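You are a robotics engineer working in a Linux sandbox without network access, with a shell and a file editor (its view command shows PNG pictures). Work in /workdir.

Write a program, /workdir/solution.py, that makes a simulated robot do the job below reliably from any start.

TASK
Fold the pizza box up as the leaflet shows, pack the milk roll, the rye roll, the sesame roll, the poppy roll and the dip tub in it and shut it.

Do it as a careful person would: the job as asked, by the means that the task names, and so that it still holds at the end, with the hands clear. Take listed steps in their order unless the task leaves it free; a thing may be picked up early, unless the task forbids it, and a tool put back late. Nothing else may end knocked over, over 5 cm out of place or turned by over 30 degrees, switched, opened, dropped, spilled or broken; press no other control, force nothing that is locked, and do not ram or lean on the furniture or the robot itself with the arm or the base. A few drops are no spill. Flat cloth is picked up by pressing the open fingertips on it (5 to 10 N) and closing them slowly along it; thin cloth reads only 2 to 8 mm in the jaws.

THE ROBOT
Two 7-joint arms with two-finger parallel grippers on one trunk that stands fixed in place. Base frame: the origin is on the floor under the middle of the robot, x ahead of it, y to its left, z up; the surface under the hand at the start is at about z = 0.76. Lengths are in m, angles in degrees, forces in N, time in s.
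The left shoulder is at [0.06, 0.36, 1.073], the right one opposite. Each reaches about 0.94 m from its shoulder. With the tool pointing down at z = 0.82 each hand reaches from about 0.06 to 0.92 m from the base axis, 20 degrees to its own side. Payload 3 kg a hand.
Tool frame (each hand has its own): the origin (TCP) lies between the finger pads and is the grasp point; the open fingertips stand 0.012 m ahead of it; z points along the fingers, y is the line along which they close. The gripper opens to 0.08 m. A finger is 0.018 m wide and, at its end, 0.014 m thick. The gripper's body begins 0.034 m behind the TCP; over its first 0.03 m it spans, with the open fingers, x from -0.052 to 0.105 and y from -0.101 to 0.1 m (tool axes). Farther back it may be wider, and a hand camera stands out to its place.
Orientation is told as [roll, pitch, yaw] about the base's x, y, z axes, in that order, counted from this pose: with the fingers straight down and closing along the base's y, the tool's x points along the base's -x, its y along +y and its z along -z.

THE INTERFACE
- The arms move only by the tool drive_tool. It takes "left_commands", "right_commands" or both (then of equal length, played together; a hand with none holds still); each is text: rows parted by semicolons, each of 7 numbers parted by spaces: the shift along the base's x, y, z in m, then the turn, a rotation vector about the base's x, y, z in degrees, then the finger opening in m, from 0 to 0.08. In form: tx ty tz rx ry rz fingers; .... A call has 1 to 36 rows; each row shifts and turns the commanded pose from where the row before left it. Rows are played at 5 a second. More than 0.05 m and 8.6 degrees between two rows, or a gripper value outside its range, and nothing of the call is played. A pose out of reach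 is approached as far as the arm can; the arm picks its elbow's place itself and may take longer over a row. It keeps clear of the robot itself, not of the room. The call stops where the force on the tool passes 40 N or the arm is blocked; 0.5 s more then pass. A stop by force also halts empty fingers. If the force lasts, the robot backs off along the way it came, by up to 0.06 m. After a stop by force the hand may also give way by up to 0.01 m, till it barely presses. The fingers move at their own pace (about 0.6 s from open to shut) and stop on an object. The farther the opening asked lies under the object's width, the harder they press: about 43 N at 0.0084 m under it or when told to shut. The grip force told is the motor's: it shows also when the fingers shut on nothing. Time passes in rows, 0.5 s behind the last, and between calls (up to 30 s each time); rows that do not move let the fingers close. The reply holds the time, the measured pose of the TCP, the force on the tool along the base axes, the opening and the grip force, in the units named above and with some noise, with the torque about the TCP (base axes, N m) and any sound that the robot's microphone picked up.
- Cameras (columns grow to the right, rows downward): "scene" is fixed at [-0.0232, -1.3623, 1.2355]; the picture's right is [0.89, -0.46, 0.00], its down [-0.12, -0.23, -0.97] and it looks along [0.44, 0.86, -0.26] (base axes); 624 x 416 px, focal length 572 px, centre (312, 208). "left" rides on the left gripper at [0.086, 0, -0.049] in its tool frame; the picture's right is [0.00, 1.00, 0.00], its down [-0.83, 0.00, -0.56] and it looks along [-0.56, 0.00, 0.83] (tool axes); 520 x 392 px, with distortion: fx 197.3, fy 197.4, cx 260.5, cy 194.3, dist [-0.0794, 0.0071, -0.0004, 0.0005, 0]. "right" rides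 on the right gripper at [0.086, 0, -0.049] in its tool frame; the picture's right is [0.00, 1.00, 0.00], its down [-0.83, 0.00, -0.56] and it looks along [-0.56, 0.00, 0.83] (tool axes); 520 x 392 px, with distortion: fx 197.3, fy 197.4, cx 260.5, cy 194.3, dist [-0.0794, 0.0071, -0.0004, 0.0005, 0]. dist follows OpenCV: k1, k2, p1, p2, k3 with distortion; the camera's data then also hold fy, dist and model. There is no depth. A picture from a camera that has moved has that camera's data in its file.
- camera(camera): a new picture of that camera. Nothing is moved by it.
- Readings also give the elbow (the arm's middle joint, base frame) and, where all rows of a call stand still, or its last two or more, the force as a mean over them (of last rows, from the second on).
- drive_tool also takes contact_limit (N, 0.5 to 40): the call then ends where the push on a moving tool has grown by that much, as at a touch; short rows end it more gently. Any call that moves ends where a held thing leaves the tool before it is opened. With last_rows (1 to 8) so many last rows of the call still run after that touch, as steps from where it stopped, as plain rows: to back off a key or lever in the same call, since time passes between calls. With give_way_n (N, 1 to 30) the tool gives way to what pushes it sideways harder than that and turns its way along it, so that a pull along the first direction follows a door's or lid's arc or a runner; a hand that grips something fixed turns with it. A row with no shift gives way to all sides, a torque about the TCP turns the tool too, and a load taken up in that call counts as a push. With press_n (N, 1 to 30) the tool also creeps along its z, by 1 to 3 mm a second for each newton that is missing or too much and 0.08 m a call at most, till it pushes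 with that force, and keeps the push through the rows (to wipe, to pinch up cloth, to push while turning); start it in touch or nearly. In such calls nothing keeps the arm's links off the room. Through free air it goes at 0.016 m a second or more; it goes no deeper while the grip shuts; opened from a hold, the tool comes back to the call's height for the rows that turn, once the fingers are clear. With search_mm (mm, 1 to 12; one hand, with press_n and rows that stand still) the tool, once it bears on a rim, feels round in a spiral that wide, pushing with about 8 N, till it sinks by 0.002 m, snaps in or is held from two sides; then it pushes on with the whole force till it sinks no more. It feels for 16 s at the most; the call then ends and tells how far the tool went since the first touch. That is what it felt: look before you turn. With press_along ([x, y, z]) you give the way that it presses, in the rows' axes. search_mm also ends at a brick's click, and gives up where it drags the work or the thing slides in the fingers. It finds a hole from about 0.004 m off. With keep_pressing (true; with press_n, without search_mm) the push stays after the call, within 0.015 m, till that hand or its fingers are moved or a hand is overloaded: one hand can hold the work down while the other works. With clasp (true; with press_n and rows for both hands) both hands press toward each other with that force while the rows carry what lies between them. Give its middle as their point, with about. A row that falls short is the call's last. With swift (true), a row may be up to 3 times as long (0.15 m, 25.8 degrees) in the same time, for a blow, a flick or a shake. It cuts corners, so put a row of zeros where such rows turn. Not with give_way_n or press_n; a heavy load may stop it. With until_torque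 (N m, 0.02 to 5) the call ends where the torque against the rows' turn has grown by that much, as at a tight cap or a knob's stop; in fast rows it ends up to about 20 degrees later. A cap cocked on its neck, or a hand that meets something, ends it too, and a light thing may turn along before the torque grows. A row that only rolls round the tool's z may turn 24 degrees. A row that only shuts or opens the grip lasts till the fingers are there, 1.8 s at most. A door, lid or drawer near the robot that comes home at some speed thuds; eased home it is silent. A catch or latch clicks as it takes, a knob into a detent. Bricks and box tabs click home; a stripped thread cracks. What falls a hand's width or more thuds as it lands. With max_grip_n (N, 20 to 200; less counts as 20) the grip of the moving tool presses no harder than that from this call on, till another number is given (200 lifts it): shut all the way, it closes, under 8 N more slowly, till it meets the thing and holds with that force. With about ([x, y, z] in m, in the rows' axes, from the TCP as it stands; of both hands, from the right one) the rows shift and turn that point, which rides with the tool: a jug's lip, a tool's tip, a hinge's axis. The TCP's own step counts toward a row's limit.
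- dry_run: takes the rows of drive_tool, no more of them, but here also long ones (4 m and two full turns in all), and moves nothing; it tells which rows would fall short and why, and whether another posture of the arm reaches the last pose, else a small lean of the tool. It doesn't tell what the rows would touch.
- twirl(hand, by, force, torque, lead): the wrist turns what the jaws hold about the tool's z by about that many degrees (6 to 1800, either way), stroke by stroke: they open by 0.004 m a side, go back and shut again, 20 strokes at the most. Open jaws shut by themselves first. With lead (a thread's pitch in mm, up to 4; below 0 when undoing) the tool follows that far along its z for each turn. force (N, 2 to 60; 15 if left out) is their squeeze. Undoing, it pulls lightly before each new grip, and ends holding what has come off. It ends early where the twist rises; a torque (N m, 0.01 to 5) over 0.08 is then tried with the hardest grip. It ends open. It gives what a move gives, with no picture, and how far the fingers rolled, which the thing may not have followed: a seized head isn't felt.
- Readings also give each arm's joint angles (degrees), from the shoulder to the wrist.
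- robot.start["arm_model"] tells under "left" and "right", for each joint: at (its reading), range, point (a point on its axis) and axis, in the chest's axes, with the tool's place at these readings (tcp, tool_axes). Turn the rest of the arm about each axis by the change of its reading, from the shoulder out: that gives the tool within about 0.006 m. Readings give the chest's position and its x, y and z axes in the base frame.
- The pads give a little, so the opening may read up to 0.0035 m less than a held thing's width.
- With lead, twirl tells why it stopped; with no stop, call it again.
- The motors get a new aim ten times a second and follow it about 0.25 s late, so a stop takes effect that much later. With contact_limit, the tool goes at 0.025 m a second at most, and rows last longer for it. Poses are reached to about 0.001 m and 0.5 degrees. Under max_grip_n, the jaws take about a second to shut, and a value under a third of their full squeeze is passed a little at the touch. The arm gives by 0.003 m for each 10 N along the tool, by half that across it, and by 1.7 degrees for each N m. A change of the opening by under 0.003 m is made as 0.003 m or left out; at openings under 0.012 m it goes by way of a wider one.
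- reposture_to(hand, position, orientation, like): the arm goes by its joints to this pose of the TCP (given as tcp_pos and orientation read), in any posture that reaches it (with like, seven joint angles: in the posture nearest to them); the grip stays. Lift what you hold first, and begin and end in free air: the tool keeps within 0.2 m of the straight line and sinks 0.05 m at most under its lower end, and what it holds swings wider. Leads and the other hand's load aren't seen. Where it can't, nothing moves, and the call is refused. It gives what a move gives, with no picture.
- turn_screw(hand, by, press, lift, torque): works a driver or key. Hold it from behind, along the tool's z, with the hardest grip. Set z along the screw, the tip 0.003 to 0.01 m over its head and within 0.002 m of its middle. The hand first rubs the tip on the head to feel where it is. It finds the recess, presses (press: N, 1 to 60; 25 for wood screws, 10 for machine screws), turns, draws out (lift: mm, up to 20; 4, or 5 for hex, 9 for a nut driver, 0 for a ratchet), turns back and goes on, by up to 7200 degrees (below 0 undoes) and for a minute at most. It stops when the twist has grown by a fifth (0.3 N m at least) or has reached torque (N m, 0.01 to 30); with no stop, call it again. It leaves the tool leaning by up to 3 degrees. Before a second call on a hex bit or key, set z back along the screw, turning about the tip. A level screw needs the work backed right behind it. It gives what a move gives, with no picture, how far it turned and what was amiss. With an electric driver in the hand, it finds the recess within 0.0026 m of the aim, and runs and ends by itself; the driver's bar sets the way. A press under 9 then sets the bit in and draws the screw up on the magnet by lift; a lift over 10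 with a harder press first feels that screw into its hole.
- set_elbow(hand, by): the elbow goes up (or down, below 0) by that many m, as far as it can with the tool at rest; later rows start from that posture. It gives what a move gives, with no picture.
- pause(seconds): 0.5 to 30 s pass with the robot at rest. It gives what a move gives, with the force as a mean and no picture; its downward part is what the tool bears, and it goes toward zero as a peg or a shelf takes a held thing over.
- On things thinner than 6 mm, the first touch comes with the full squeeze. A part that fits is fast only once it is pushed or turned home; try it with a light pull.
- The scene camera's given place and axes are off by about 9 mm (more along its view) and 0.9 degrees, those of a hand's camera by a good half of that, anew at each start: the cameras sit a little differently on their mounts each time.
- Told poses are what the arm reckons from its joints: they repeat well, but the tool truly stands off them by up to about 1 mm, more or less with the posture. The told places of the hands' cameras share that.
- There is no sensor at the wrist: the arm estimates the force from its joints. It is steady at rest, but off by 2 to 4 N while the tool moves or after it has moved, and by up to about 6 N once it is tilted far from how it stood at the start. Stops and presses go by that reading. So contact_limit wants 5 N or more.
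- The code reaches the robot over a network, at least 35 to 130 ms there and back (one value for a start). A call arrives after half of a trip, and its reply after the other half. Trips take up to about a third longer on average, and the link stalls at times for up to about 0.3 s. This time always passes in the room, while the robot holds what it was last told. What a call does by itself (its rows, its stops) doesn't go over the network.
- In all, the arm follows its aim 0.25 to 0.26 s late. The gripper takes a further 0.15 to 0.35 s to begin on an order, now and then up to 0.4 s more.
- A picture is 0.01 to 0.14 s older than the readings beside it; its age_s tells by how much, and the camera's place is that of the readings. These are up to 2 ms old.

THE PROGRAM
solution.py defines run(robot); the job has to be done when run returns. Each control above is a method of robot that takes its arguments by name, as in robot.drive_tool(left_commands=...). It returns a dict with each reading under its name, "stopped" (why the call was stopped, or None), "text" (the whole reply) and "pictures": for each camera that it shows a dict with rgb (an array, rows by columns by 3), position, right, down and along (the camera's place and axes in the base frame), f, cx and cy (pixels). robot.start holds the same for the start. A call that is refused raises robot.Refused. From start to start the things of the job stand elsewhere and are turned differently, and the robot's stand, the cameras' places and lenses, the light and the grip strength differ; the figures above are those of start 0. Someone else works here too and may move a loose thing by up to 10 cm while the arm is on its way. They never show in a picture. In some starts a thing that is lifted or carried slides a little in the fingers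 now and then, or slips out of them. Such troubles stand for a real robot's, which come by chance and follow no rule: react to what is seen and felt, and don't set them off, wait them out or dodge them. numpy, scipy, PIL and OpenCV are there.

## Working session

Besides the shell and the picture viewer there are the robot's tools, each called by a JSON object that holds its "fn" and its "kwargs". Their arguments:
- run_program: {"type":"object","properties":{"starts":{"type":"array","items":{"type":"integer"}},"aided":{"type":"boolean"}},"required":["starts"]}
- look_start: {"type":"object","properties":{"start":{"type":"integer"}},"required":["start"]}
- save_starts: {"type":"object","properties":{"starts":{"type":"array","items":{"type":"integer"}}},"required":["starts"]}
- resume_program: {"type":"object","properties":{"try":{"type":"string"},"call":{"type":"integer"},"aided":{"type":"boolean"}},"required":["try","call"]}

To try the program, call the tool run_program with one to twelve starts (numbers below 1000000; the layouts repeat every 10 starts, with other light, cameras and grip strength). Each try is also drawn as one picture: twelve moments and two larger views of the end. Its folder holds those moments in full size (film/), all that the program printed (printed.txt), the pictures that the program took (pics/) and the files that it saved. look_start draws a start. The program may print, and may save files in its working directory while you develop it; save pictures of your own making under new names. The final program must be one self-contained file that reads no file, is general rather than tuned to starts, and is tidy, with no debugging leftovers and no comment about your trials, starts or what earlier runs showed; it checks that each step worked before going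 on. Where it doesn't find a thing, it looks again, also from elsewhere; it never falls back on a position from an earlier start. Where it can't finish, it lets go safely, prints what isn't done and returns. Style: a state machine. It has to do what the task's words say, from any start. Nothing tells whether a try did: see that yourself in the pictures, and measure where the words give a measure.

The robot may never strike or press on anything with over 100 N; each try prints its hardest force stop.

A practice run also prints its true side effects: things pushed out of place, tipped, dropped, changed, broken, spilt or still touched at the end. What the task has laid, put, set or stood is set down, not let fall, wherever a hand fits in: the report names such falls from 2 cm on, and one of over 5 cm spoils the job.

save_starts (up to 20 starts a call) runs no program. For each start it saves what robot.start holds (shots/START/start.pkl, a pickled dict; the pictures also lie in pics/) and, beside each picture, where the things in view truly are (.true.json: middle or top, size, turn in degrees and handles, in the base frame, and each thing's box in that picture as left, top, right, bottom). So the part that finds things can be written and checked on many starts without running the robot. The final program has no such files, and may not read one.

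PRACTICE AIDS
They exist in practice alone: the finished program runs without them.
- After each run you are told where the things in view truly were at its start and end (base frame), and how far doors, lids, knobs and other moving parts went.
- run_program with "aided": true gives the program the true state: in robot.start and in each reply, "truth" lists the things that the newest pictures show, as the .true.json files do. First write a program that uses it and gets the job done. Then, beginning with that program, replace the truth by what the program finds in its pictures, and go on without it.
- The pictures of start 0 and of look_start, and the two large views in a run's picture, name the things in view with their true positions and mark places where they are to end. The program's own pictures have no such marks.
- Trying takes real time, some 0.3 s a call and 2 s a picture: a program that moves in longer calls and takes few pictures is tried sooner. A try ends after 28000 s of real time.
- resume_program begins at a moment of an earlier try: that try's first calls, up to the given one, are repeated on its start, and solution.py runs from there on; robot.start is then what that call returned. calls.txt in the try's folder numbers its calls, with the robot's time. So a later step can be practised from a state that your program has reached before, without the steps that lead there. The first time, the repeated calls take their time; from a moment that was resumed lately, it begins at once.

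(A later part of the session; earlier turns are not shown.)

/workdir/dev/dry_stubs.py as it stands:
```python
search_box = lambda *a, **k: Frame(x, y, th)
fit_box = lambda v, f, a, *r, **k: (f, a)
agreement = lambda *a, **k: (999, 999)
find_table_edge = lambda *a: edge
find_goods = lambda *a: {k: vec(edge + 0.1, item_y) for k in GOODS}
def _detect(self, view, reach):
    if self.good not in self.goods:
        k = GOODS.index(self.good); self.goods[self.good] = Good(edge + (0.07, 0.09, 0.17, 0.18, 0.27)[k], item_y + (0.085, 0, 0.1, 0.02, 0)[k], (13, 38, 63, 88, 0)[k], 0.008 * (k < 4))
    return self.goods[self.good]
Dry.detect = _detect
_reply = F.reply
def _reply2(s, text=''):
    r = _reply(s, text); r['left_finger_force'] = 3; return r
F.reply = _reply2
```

```bash
cd /workdir && cat fin/f_lid.py fin/g_pack.py fin/h_shut.py; cat mk.py dev/harness.py
```

```text
    # ------------------------------------------------------------ the lid's creases

    def stand_aside(self, hand):
        side = SIDE_OF[hand]
        self.arms.over(hand, BASE.pose((0.5, self.box.y - 0.38 * side, 0.26), 90 * side, width=0.08), 0.2)

    def grip_side(self, hand):
        """Pinches a side: the left hand the near one, the right hand the far one, leaning clear of the lid."""
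        arms = self.arms
        if hand in arms.grips:
            return
        if hand == RIGHT:
            grip = self.box.pose((HALF_X, 0.045, 0.031), 90, lean_y=25, width=0.03)
        else:
            grip = self.box.pose((-HALF_X, 0.045, 0.022), -90, width=0.03)
        self.stand_aside(LEFT if hand == RIGHT else RIGHT)
        arms.repose(hand, grip.raised(0.13), LEANING_OUT if hand == RIGHT else None)
        arms.go(hand, grip)
        arms.pinch(hand)

    def carry(self, hand, goal):
        """Slides the box by the pinched side. It turns while it is farthest from the robot."""
        arms, box, grip = self.arms, self.box, self.arms.aim[hand]

        def at(share):
            way = box.toward(goal, min(1, 1.5 * share) if goal.x > box.x else max(0, 1.5 * share - 0.5))
            return grip.carried(box, Frame(way.x, way.y, box.toward(goal, share).angle))

        rows = 3 + int(max(abs(goal.angle - box.angle) / 4, np.linalg.norm(goal.origin - box.origin) / 0.012))
        arms.go(hand, *[at(share).raised(0.0005) for share in np.linspace(0, 1, rows)], at(1))
        self.box = goal

    def lid_place(self, x, angle=-90):
        return Frame(x, min(-0.15, self.goods_y - 0.19), angle)

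    def look_at_lid(self, *hands, creases=()):
        self.look(*hands, creases=creases, focus=-0.1, height=0.2)

    def wing_grip(self, side, back, angle, width=0.0, out=0.0):
        panels = fold({'back wall': back, ('wing', side): angle})
        wing = panels['wing', side]
        return pinch(self.box, wing.at(0.033, side * WING_AT), wing.u, panels['lid'].u, width, out)

    def back_wall(self):
        """Turns the lid toward the robot, out over the table's edge, and lifts it by a wing till the back wall stands."""
        arms = self.arms
        self.grip_side(RIGHT)
        self.carry(RIGHT, self.lid_place(min(self.edge + 0.24, 0.65)))
        self.look_at_lid(LEFT)
        start = self.bends.get('back wall', 0.0)

        def at(back, *grip):
            return self.wing_grip(NEAR, back, *grip)

        arms.repose(LEFT, at(start, 25, 0.045, 0.04).raised(0.17), AT_FLAT_WING)
        arms.go(LEFT, at(start, 25, 0.045, 0.04).raised(-0.008))
        arms.go(LEFT, at(start, 25, 0.045).raised(-0.008), step=0.01)
        arms.pinch(LEFT, at(start, 25))
        arms.go(LEFT, *[at(back, 18) for back in np.linspace(start, 92, 20)])
        arms.check_grip(LEFT)
        arms.go(LEFT, *[at(back, 8) for back in np.linspace(92, LID_REST, 10)])
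        arms.let_go(LEFT, 0.04, 0.07)
        self.bends['back wall'] = LID_REST
        return self.flap

    def flap(self):
        """Creases the lid's flap, but only so far that its spring will hold the lid shut."""
        arms, back, start = self.arms, self.bends['back wall'], self.bends.get('flap', 0.0)
        box = self.lid_place(0.67, -105)

        def at(angle, width=0.0, out=0.0):
            flap = fold({'back wall': back, 'flap': angle})['flap']
            return pinch(box, flap.at(0.036, 0.064), cos(65) * flap.u + sin(65) * flap.v,
                         sin(65) * flap.u - cos(65) * flap.v, width, out)

        self.grip_side(RIGHT)
        arms.go(LEFT, at(start, 0.07, 0.11))
        self.carry(RIGHT, box)
        arms.go(LEFT, at(start, 0.07), step=0.02)
        arms.pinch(LEFT)
        arms.go(LEFT, *[at(angle) for angle in np.linspace(start, 100, 15)])
        arms.check_grip(LEFT)
        arms.go(LEFT, *[at(angle) for angle in np.linspace(100, 50, 8)])
        arms.let_go(LEFT, 0.03, 0.11)
        self.bends['flap'] = 50
        return self.wings

    def wings(self):
        """Pinches both wings and turns them up, one after the other."""
        arms, back = self.arms, self.bends['back wall']
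        self.grip_side(RIGHT)
        self.carry(RIGHT, self.lid_place(max(0.6, self.edge + 0.115)))
        arms.let_go(RIGHT, 0.03, 0.1)

        def at(hand, angle, *grip):
            return self.wing_grip(SIDE_OF[hand], back, angle, *grip)

        def both(angle, *grip):
            return {hand: at(hand, angle, *grip) for hand in HANDS}

        arms.go(RIGHT, arms.aim[RIGHT].moved(vec(0, -0.15, 0.08)))
        arms.repose(RIGHT, at(RIGHT, 0, 0.07, 0.07).raised(0.03), AT_WING[RIGHT])
        arms.move([both(0, 0.07, 0.06)])
        arms.move([both(0, 0.07)], step=0.02)
        for hand in HANDS:
            arms.pinch(hand)
        for hand in HANDS:
            arms.go(hand, *[at(hand, angle) for angle in np.linspace(0, 110, 17)])
            arms.check_grip(hand)
            arms.go(hand, *[at(hand, angle) for angle in np.linspace(110, 54, 9)])
        arms.move([both(54, 0.03)] * 3 + [both(54, 0.03, 0.05)])
        arms.grips.clear()
        self.bends.update(dict.fromkeys(WINGS, 56))
        return self.square_wings

    def square_wings(self):
        """Squeezes both wings flat onto the lid like pliers, so that they spring back to square."""
        arms, panels, wide = self.arms, fold({'back wall': self.bends['back wall']}), 0.036
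        start = min(self.bends[name] for name in WINGS)

        def both(slope, out, up, width=wide, on=0.014):
            """The point `on` behind the upper fingertip lies `out` from and `up` over each wing's hinge."""
            poses = {}
            for hand, side in SIDE_OF.items():
                wing = panels['wing', side]
                back, across = cos(slope) * wing.u + sin(slope) * wing.n, cos(slope) * wing.n - sin(slope) * wing.u
                tips = wing.at(out, side * WING_AT, up) - across * (width / 2 + on)
                poses[hand] = pinch(self.box, tips, back, panels['lid'].u, width, TIP)
            return poses

        def edge(angle, gap=0.0):
            return both(70, 0.045 * cos(angle) + CARD / 2 + gap, 0.045 * sin(angle) - 0.011)

        def face(angle, slope):
            return both(slope, 0.034 * cos(angle) + CARD / 2, 0.034 * sin(angle))

        def jaws(out, width, low=0.002):
            return both(0, out, width - low, width, 0.0)

        clear = both(70, 0.08, 0.12, on=0.0)
        arms.move([clear])
        for hand in HANDS:
            arms.repose(hand, clear[hand], AT_WING[hand])
        arms.move([both(70, 0.06, 0.06), edge(start, 0.012)] + [edge(angle) for angle in np.linspace(start, 90, 7)]
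                  + [face(96, 70)] + [face(102, slope) for slope in np.linspace(70, 0, 11)])
        arms.move([jaws(-0.011, wide, 0.012), jaws(-0.016, wide, 0.008), jaws(-0.02, 0.032, 0.005), jaws(-0.027, 0.028),
                   jaws(-0.034, 0.025), jaws(-0.04, 0.022), jaws(-0.04, 0.014)] + [jaws(-0.04, 0.0)] * 4)
        squeezed = [arms.read(hand, 'gripper_width') for hand in HANDS]
        arms.move([jaws(-0.04, width, 0.004) for width in np.linspace(0.016, 0.07, 8)] + [jaws(-0.04, 0.07, 0.009)] * 2
                  + [jaws(0.025, 0.07, 0.009), both(30, 0.06, 0.06, on=0.0), clear], step=0.02)
        print('squeezed', squeezed)
        self.bends.update(dict.fromkeys(WINGS, 93))
        return self.turn_back

    def turn_back(self):
        """Turns the box's front to the goods, with the lid over the table again, and checks the lid's creases."""
        arms = self.arms
        self.look_at_lid(*HANDS)
        self.grip_side(LEFT)
        self.carry(LEFT, Frame(max(self.edge + 0.115, 0.5), min(-0.12, self.goods_y - 0.19), 0))
        arms.let_go(LEFT, 0.03, 0.08)
        self.look_at_lid(*HANDS, creases=['back wall', 'flap'] + WINGS)
        return self.find_good

    # ------------------------------------------------------------ packing

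    def spot(self, name):
        x, y, yaw = SPOTS[name]
        return Frame(*self.box.world((x, y, 0))[:2], self.box.angle + yaw)

    def sight(self, pose, reach):
        """Looks from a pose for the next good, within a reach of where it was last seen."""
        view = self.view_from(LEFT, pose)
        found = self.detect(view, reach)
        if found is None:
            return False
        self.goods[self.good] = found
        return True

    def find_good(self):
        """Chooses the next good and finds it: on the table, or in the box if it has slipped."""
        left = [name for name in GOODS if name not in self.packed]
        if not left:
            return self.raise_lid
        self.good = left[0]
        self.arms.go(LEFT, self.arms.above(LEFT, 0.12))
        for x, y in ((self.edge + 0.2, self.goods_y + 0.05), (self.box.x + 0.05, self.box.y),
                     (self.edge + 0.2, self.goods_y + 0.2), (self.edge + 0.12, self.goods_y - 0.05)):
            if self.sight(BASE.pose((x, y, 0.2), 0, width=JAWS), 0.3):
                return self.grasp
        raise Failed(f'the {self.good} is not seen')

    def grasp_yaw(self):
        """The yaw that meets two flat sides of the good and leaves the hand most room."""
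        good = self.goods[self.good]
        others = [other.origin for name, other in self.goods.items() if name != self.good]
        yaws = np.arange(-180, 46, 15) if self.good == TUB else good.angle % 90 + np.arange(-270, 1, 90)

        def merit(yaw):
            hand = Frame(good.x, good.y, yaw)
            fingers = hand.world([(x, y, 0) for x in (-0.009, 0.009) for y in (-0.052, -0.034, 0.034, 0.052)])
            body = hand.world([(0.055, 0, 0), (-0.11, 0, 0)] + [(x, y, 0) for x in (-0.025, 0.025) for y in (-0.1, 0.1)])
            room = [0.012, self.edge + 0.335 - body[:, 0].max()]
            room += [np.linalg.norm(fingers - other, axis=1).min() - 0.029 for other in others]
            walls = np.abs(np.abs(self.box.local(fingers)[:, :2] / (HALF_X, HALF_Y)).max(1) - 1) * HALF_X
            return min(*room, walls.min() - 0.008) - 2e-5 * abs(yaw + 45)

        return max((yaw for yaw in yaws if -200 < yaw < 70), key=merit)

    def feels_good(self):
        """Whether the left fingers press on something. Single readings are too noisy to tell."""
        return np.median([self.robot.pause(seconds=0.5)['left_finger_force'] for _ in range(3)]) > 0.7

    def grasp(self):
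        """Comes down over the good in stages, looking again at each, and shuts the fingers till they feel it."""
        arms, yaw = self.arms, 0.0

        def over(height, width=JAWS):
            good = self.goods[self.good]
            return BASE.pose((good.x, good.y, height), yaw, width=width)

        if not self.sight(over(0.12), 0.12):
            return self.find_good
        yaw = self.grasp_yaw()
        for _ in range(3):
            before = self.goods[self.good]
            arms.go(LEFT, over(0.075))
            if not self.sight(over(0.05), 0.12):
                return self.find_good
            now = self.goods[self.good]
            if np.linalg.norm(now.origin - before.origin) < 0.006:
                break
            arms.go(LEFT, arms.above(LEFT, 0.075))
            return self.grasp
        height = now.floor + 0.011
        arms.go(LEFT, over(0.05), over(height), step=0.012)
        for width in (0.0496, 0.0465, 0.0434):
            arms.wait(LEFT, width)
            if self.feels_good():
                break
        print('   grip', self.good, round(width, 4), arms.read(LEFT, 'gripper_width'), arms.read(LEFT, 'finger_force'), round(yaw))
        return self.stow

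    def stow(self):
        """Carries the good just over the wall, sets it down at its spot and looks whether it lies there."""
        arms, spot, width = self.arms, self.spot(self.good), self.arms.aim[LEFT].width
        yaw = min((spot.angle + k for k in (-180, 0)), key=lambda angle: abs(angle + 60))

        def at(height, opening):
            return BASE.pose((spot.x, spot.y, height), yaw, width=opening)

        arms.go(LEFT, arms.above(LEFT, 0.05), step=0.015)
        arms.go(LEFT, arms.above(LEFT, 0.08), at(0.08, width), step=0.025)
        print('   carried', arms.read(LEFT, 'gripper_width'), arms.read(LEFT, 'finger_force'))
        arms.go(LEFT, at(0.0145, width), step=0.012)
        opening = max(0.058, width + 0.008)
        arms.go(LEFT, *[at(0.0145, opening)] * 3, at(0.05, opening), step=0.015)
        self.goods[self.good] = Good(spot.x, spot.y, yaw, CARD)
        if self.sight(at(0.12, 0.08), 0.04) and np.linalg.norm(self.goods[self.good].origin - spot.origin) < 0.008:
            self.packed.append(self.good)
        return self.find_good

    # ------------------------------------------------------------ shutting

    def at_front(self, y, z, width=0.0):
        """The left fingers, slanting down onto a point before the box."""
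        return self.box.pose((0, y, z), -90, lean_y=35, width=width, on=(-0.009, 0, 0))

    def astride(self, angle):
        """The right hand with one finger on the lid and the other behind the back wall."""
        y = -0.0985 + ASTRIDE * cos(40)
        z = WALL + CARD / 2 + (CARD / 2 + (y + HALF_Y) * cos(angle)) / sin(angle)
        return self.box.pose((0, y, z), 0, lean_y=-40, width=ASTRIDE, on=(0, ASTRIDE / 2, 0))

    def raise_lid(self):
        """The right hand pushes the back wall upright and the lid over, while the left one keeps the box from sliding."""
        arms = self.arms
        self.look_at_lid(*HANDS, creases=['back wall', 'flap'] + WINGS)
        box, start = self.box, self.bends['back wall']

        def push(back, angle, u, lean=45, yaw=90, gap=0.0):
            lid = fold({'back wall': back, 'lid': angle})['lid']
            tips = lid.at(u) - BASE.pose(lid.origin, yaw, lean_y=-lean).axes[:, 1] * (ASTRIDE / 2 + 0.007)
            return against(box, lid, tips, yaw, lean_y=-lean, gap=gap, width=ASTRIDE)

        under = push(start, 0, 0.172)
        arms.repose(RIGHT, box.pose((0.03, -0.4, 0.22), 90))
        arms.move([{LEFT: self.at_front(0.13, 0.14, 0.07), RIGHT: under.moved(box.way(0, -0.07, 0.05))},
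                   {LEFT: self.at_front(0.11, 0.048, 0.07), RIGHT: under.moved(box.way(0, -0.06, -0.01))}])
        arms.move([{LEFT: self.at_front(0.098, 0.048, 0.07), RIGHT: push(start, 0, 0.172, gap=0.008)}], step=0.01)
        arms.go(RIGHT, *[push(back, 0, 0.172) for back in np.linspace(start, 88, 14)])
        arms.go(RIGHT, push(88, 0, 0.06), step=0.015)
        arms.go(RIGHT, *[push(90.5, angle, 0.058, lean) for angle, lean in np.linspace((0, 45), (46, 40), 12)],
                *[push(90.5, 46, 0.058, 40, yaw) for yaw in np.linspace(90, 0, 13)])
        self.bends.update({'back wall': 90, 'lid': 46})
        return self.tuck_flap

    def tuck_flap(self):
        """Lowers the lid with its wings inside the sides, pushes the flap in behind the front wall and presses the lid down."""
        arms, box, start = self.arms, self.box, self.bends['flap']

        def on_flap(lid, angle, gap=0.0):
            flap = fold({'back wall': 90, 'lid': lid, 'flap': angle})['flap']
            return self.at_front(*flap.at(0.034, 0, -CARD / 2 - gap)[1:])

        def on_top(height):
            return box.pose((0, 0.06, height), -90, lean_y=10)

        arms.go(RIGHT, self.astride(50), self.astride(53))
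        arms.go(LEFT, self.at_front(0.15, 0.06, 0.07), self.at_front(0.16, 0.13))
        arms.go(RIGHT, *[self.astride(angle) for angle in np.linspace(53, 65, 5)])
        self.peek('65')
        arms.go(LEFT, on_flap(65, start, 0.015), *[on_flap(65, angle) for angle in np.linspace(start, 112, 13)])
        self.peek('flap in')
        arms.move([{LEFT: on_flap(angle, 112), RIGHT: self.astride(angle)} for angle in np.linspace(65, 72, 4)])
        self.peek('72')
        arms.move([{LEFT: self.at_front(y, 0.075), RIGHT: self.astride(angle)} for y, angle in np.linspace((0.078, 72), (0.0835, 80), 5)])
        self.peek('80')
        arms.go(LEFT, self.at_front(0.1, 0.08), self.at_front(0.11, 0.12), on_top(0.115))
        arms.go(LEFT, on_top(0.056), on_top(0.056), step=0.005)
        self.peek('pressed')
        arms.go(LEFT, on_top(0.1), step=0.01)
        arms.go(RIGHT, arms.aim[RIGHT].moved(box.way(0, -0.03, 0.04)))
        self.bends.update({'lid': 90, 'flap': 88})
        self.look(*HANDS, creases=['lid'])
        self.expect('lid', 86, 95)
        return None

    def peek(self, tag):
        pass
"""mk.py [final] [RESUME=run@call] [STOP=state] [CHEAT=1] [SAVE=1] [VERBOSE=0] [RETRY=1]"""
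import sys, glob, base64, subprocess
src = ''.join(open(f).read() for f in sorted(glob.glob('/workdir/fin/*.py')))
if 'final' not in sys.argv:
    o = dict(RESUME='', STOP='', CHEAT='0', SAVE='1', VERBOSE='1', RETRY='0', TRACE='0', EXP=''); o.update(a.split('=') for a in sys.argv[1:]); call = 0; blob = ''
    if o['RESUME']:
        run, call = o['RESUME'].split('@'); call = int(call)
        f = glob.glob('/workdir/runs/%s*/**/state%03d.pkl' % (run, call), recursive=True)[0]; blob = base64.b64encode(open(f, 'rb').read()).decode(); print('resume', f)
    src += '\n\nRESUME = %r\nCALL0 = %d\nSTOP = %r\n' % (blob, call, o['STOP']) + ''.join('%s = %s\n' % (k, o[k]) for k in ('CHEAT', 'SAVE', 'VERBOSE', 'RETRY', 'TRACE')) + open('/workdir/dev/harness.py').read()
if 'final' not in sys.argv and o['EXP']: src += open('/workdir/tmp/%s.py' % o['EXP']).read()
open('/workdir/solution.py', 'w').write(src)
subprocess.run([sys.executable, '-c', 'import solution'], cwd='/workdir')


# ================================================================ development harness
import pickle, base64, time, traceback
TRUE_NAMES = {'right side': ('side', NEAR), 'left side': ('side', FAR), 'right lid wing': ('wing', NEAR), 'left lid wing': ('wing', FAR), 'lid flap': 'flap',
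              'right front ear': ('ear', NEAR, FRONT), 'right back ear': ('ear', NEAR, BACK), 'left front ear': ('ear', FAR, FRONT), 'left back ear': ('ear', FAR, BACK)}
PIV = {'right side': (-.0915, 0), 'left side': (.0915, 0), 'front wall': (0, .0965), 'back wall': (0, -.0965)}
def short(k):
    return ''.join(w[0] for w in k.split()) if isinstance(k, str) and ' ' in k else k if isinstance(k, str) else k[0][0] + 'nf'[k[1] > 0] + ('BF'[k[2] > 0] if len(k) > 2 else '')
def true_box(T):
    T = {k.replace('pizza box ', ''): t for k, t in T.items()}
    bends = {TRUE_NAMES.get(k, k): t['now'] for k, t in T.items() if 'now' in t}
    t = T.get('pizza box')
    if not t: return None, bends
    th = wrap(t['yaw'] - 180)
    A = np.array([(0, 0)] + [PIV[k] for k in PIV if k in T], float); B = np.array([t['centre'][:2]] + [T[k]['pivot'][:2] for k in PIV if k in T]); a, c = A - A.mean(0), B - B.mean(0)
    if len(A) > 2: th = 0.4 * th + 0.6 * np.degrees(np.arctan2((a[:, 0] * c[:, 1] - a[:, 1] * c[:, 0]).sum(), (a * c).sum()))
    return Frame(*(B.mean(0) - turn((0, 0, 1), th)[:2, :2] @ A.mean(0)), th), bends
class Spy:
    def __init__(s, robot): s.r, s.T, s.n, s.start, s.Refused = robot, {}, CALL0, robot.start, robot.Refused; s.peak = 0
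    def __getattr__(s, name):
        def call(**kw):
            r = getattr(s.r, name)(**kw); s.n += 1
            if name == 'camera': s.T.update({t['name']: t for t in r.get('truth', [])})
            else: s.T = {}
            if r.get('stopped') and not ('left the tool' in r['stopped'] and s.job.state in ('grasp', 'exp')): print('   !', s.n, r['stopped'][:110])
            for l in r['text'].split('\n'):
                if 'out of reach' in l: print('   !', s.n, l[:200])
                if l.startswith('heard') and 'click' not in l: print('   ~', s.n, l[:80])
            return r
        return call
class Dev(Job):
    def view(self, hand):
        v = Job.view(self, hand)
        if SAVE and hand == LEFT and self.state in ('survey', 'find_good', 'grasp', 'stow'):
            pickle.dump({'view': (v.hand, v.picture, v.spheres, v.mount.copy()), 'true': {k: t for k, t in self.robot.T.items() if k in GOODS}, 'box': self.box and vars(self.box), 'edge': self.edge, 'state': self.state, 'good': self.good, 'packed': list(self.packed)}, open('goods%03d.pkl' % self.robot.n, 'wb'))
        return v
    def locate(self, views, creases=(), calibrate=()):
        before = (self.box, dict(self.bends)); error = None
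        try: Job.locate(self, views, creases, calibrate)
        except Failed as e: error = e
        F, bends = true_box(self.robot.T)
        if SAVE: pickle.dump({'views': [(v.hand, v.picture, v.spheres, v.mount.copy()) for v in views], 'before': (vars(before[0]), before[1]), 'creases': list(creases), 'true': F and vars(F), 'bends': bends, 'state': self.state}, open('look%03d.pkl' % self.robot.n, 'wb'))
        if F:
            e = F.local(self.box.origin) * 1000
            if VERBOSE or max(abs(e[0]), abs(e[1])) > 2: print('   look %d (%.3f %.3f %.1f) err %.1f %.1f %.1f |' % (self.robot.n, F.x, F.y, F.angle, e[0], e[1], self.box.angle - F.angle), ' '.join('%s %.0f/%s' % (short(k), self.bends.get(k, 0), '%.0f' % bends[k] if k in bends else '?') for k in creases))
            if CHEAT == 1 and not calibrate: self.box = F; self.bends.update(bends); error = None
        elif VERBOSE: print('   look %d (%.3f %.3f %.1f) |' % (self.robot.n, self.box.x, self.box.y, self.box.angle), ' '.join('%s %.0f' % (short(k), self.bends.get(k, 0)) for k in creases))
        if error: raise error
    def expect(self, name, *limits):
        try: Job.expect(self, name, *limits)
        except Failed as e:
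            if RETRY: raise
            print('   EXPECT', e)
    def detect(self, view, reach):
        t = self.robot.T.get(self.good); true = t and Good(*t['centre'][:2], t['yaw'], round(t['foot_top_z'][0] - TABLE_Z, 4))
        if true and self.state == 'stow': print('   lies', self.good, np.round((self.box.local(true.origin)[:2] - SPOTS[self.good][:2]) * 1000), 'floor', true.floor, 'tilt', t['tilt'], 'yaw', round(wrap(4 * (true.angle - self.box.angle)) / 4))
        if true and self.good in self.goods and self.state == 'grasp' and np.linalg.norm(true.origin - self.goods[self.good].origin) > 0.008: print('   moved', self.good, np.round((true.origin - self.goods[self.good].origin)[:2] * 1000), true.floor, 'hand z', round(self.arms.aim[LEFT].p[2] - 0.772, 3))
        if CHEAT: return true
        found = Job.detect(self, view, reach)
        if true and (not found or np.linalg.norm(found.origin - true.origin) > 0.004 or VERBOSE): print('   see', self.good, found and (np.round((found.origin - true.origin)[:2] * 1000), round(wrap(4 * (found.angle - true.angle)) / 4), found.floor, true.floor))
        return found
    def peek(self, tag, cameras=('scene', LEFT)):
        if not VERBOSE: return
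        for c in cameras: self.robot.camera(camera=c)
        F, b = true_box(self.robot.T); print('   peek', self.robot.n, tag, F and np.round(self.box.local(F.origin)[:2] * 1000), F and round(F.angle - self.box.angle, 1), ' '.join('%s %.0f' % (short(k), b[k]) for k in ['back wall', 'lid', 'flap'] + WINGS if k in b), np.round(self.arms.read(LEFT, 'contact_force')), np.round(self.arms.read(RIGHT, 'contact_force')))
    def step(self, state):
        self.state = state.__name__
        pickle.dump({'state': self.state, 'job': {k: v for k, v in vars(self).items() if k not in ('robot', 'arms', 'box', 'goods')}, 'goods': {k: (g.x, g.y, g.angle, g.floor) for k, g in self.goods.items()}, 'grips': self.arms.grips, 'box': self.box and (self.box.x, self.box.y, self.box.angle),
                     'aim': {h: (p.p, p.lean, p.yaw, p.width) for h, p in self.arms.aim.items()}, 'holds': self.arms.holds, 'reply': {k: v for k, v in self.arms.reply.items() if k not in ('pictures', 'truth')}}, open('state%03d.pkl' % self.robot.n, 'wb'))
        print('@%d %s' % (self.robot.n, self.state))
        if self.state == STOP: return None
        try: return state()
        except Failed as e:
            print('   FAILED', e)
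            if not RETRY: return None
            raise
import builtins
LOG = []
def print(*a):
    LOG.append(' '.join(map(str, a))); open('log.txt', 'a').write(LOG[-1] + '\n')
    if RESUME or any(k in LOG[-1] for k in ('FAILED', 'EXPECT', '   !', '   ~', 'moved', 'not done')) or LOG[-1][0] not in ' @': builtins.print(LOG[-1])
def run(robot):
    spy = Spy(robot)
    if RESUME:
        S = pickle.loads(base64.b64decode(RESUME)); spy.start = S['reply']; job = Dev(spy); vars(job).update(S['job']); job.box = S['box'] and Frame(*S['box'])
        job.arms.aim = {h: Pose(*p) for h, p in S['aim'].items()}; job.arms.holds = S['holds']; job.arms.grips = S.get('grips', set()); job.goods = {k: Good(*g) for k, g in S.get('goods', {}).items()}; state = getattr(job, S['state'])
    else: job = Dev(spy); state = job.survey
    spy.job = job
    if 'exp' in globals(): job.state = 'exp'; return exp(job)
    if TRACE:
        play = job.arms.play
        def traced(hands, path):
            done = 0
            for i in range(0, len(path), TRACE):
                done += play(hands, path[i:i + TRACE])
                if job.arms.reply['stopped']: break
                job.peek('%s %d/%d w %.4f %.4f' % (''.join(h[0] for h in hands), done, len(path), *[job.arms.read(h, 'gripper_width') for h in HANDS]), ('scene', LEFT))
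            return done
        job.arms.play = traced
    if hasattr(job, 'work'): return job.work(state)
    n = 0
    while state and n < 70: state = job.step(state); n += 1
```

```bash
cd /workdir; cat tmp/vt.py; cat tmp/v6.py; cat tmp/g0.py; cat cat.py; cat dev/dry.py; ls runs | tail -30; nproc
```

```text
import glob, pickle, json, time, sys
exec(''.join(open(f).read() for f in sorted(glob.glob('/workdir/fin/[a-c]*.py'))))
def start_views(i):
    s=pickle.load(open(f'/workdir/shots/{i}/start.pkl','rb')); sp=robot_spheres(s)
    T={}
    for c in ('scene','left','right'): T.update({t['name']:t for t in json.load(open(f'/workdir/shots/{i}/pics/000_{c}.true.json'))['things']})
    return [View(h,s['pictures'][h],sp,np.zeros(6)) for h in HANDS],T
def draw(v,F,ang,k=2,reach=3):
    im=cv2.resize(v.picture['rgb'][...,::-1],None,fx=k,fy=k,interpolation=cv2.INTER_CUBIC).copy()
    n,l,px,nr,ok=find_edges(v,F,ang,reach); ex=v.project(F.world(edge_points(fold(ang))[n]+l))
    for p,e,o in zip(px,ex,ok):
        cv2.circle(im,tuple(np.round((e+.5)*k-.5).astype(int)),1,(255,0,0) if o else (0,0,255),-1)
        if o and np.linalg.norm(p-e)>1: cv2.line(im,tuple(np.round((e+.5)*k-.5).astype(int)),tuple(np.round((p+.5)*k-.5).astype(int)),(0,255,0),1)
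    return im
def load_look(f):
    d=pickle.load(open(f,'rb')); mounts={}
    d['V']=[View(h,p,s,mounts.setdefault(h,m)) for h,p,s,m in d['views']]
    fr=lambda q: q and Frame(q['x'],q['y'],q['angle'])
    d['F0'],d['A0'],d['F']=fr(d['before'][0]),d['before'][1],fr(d['true']); return d
exec(open('/workdir/tmp/vt.py').read())
ims=[]
for f in sys.argv[1:]:
    d=load_look(f); F,A=fit_box(d['V'],d['F0'],d['A0'],d['creases']); 
    for v in d['V']: ims.append(draw(v,F,A,k=1.25))
while len(ims)%3: ims.append(ims[0]*0)
cv2.imwrite('/workdir/tmp/v.png',np.vstack([np.hstack(ims[i:i+3]) for i in range(0,len(ims),3)]))
exec(open('/workdir/tmp/vt.py').read())
for f in sorted(glob.glob('/workdir/runs/%s/goods*.pkl'%sys.argv[1])):
    d=pickle.load(open(f,'rb'))
    print(f[-7:-4],d['state'][:5],str(d.get('good'))[:4],' '.join('%s(%.0f %.0f z%.0f y%.0f t%.0f)'%(k[:2],t['centre'][0]*1000,t['centre'][1]*1000,(t['foot_top_z'][0]-.76)*1000,t['yaw'],t['tilt']) for k,t in sorted(d['true'].items())))
import sys,glob,cv2,numpy as np
# cat.py RUN name[:x0,y0,x1,y1] ... -> tmp/v.png
d=sorted(glob.glob('/workdir/runs/%s*'%sys.argv[1]))[-1]; ims=[]
for a in sys.argv[2:]:
    n,*c=a.split(':'); f=(glob.glob(d+'/pics/'+n+'*.png')+glob.glob(d+'/'+n+'*.png'))[0]; im=cv2.imread(f)
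    if c: x0,y0,x1,y1=map(int,c[0].split(',')); im=im[y0:y1,x0:x1]
    ims.append(cv2.resize(im,None,fx=392/im.shape[0],fy=392/im.shape[0],interpolation=cv2.INTER_CUBIC)[:392])
rows=[np.hstack(ims[i:i+3]) for i in range(0,len(ims),3)]; W=max(r.shape[1] for r in rows)
cv2.imwrite('/workdir/tmp/v.png',np.vstack([np.pad(r,((0,0),(0,W-r.shape[1]),(0,0))) for r in rows]))
"""Kinematic dry run of the job on the layouts."""
import sys, glob, io, contextlib; sys.path.insert(0, '/workdir/dev')
import fake, kin, pickle
exec(''.join(open(f).read() for f in sorted(glob.glob('/workdir/fin/*.py'))))
LAY = [(.604,-.255,2,.4,.03),(.627,-.153,-15,.4,.11),(.549,-.22,23,.35,.085),(.608,-.288,9,.4,.062),(.563,-.32,16,.4,-.012),(.717,-.247,4,.5,.09),(.552,-.187,-30,.35,.14),(.586,-.151,9.3,.4,.129),(.614,-.148,5,.4,.132),(.676,-.15,15,.5,.117)]
class Dry(Job):
    def view(self, hand): return None
    def locate(self, views, creases=(), calibrate=()):
        for h in calibrate: self.mounts[h][0] = 1e-9
class F(fake.Fake):
    def reply(s, text=''): return fake.Fake.reply(s, 'click')
exec(open('/workdir/dev/dry_stubs.py').read())
import os
exec(os.environ.get('SET', ''))
for i in map(int, sys.argv[1]):
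    x, y, th, edge, item_y = LAY[i]; s = pickle.load(open(f'/workdir/shots/{i}/start.pkl', 'rb'))
    r = F(edge, {h: s[h + '_joint angles'] for h in HANDS}); r.trace = os.environ.get('TRACE', ''); r.verbose = len(sys.argv) > 2; job = Dry(r); state = job.survey; print('== layout', i)
    while state:
        name = state.__name__; state = state(); o = io.StringIO()
        with contextlib.redirect_stdout(o): r.report(name)
        if len(sys.argv) > 2 or not o.getvalue().strip().endswith('|'): print(o.getvalue().strip())
029_start7
030_start7
031_start7
032_start7
033_start7
034_start7
035_start7
036_start7
037_start7
038_start7
039_start7
040_start7
041_start7
042_start7
043_start7
044_start7
045_start7
046_start6
047_start3
048_start3
049_start3
050_start3
051_start0
051_start1
051_start2
051_start5
052_start3
053_start3
054_start3
055_start0
2
```

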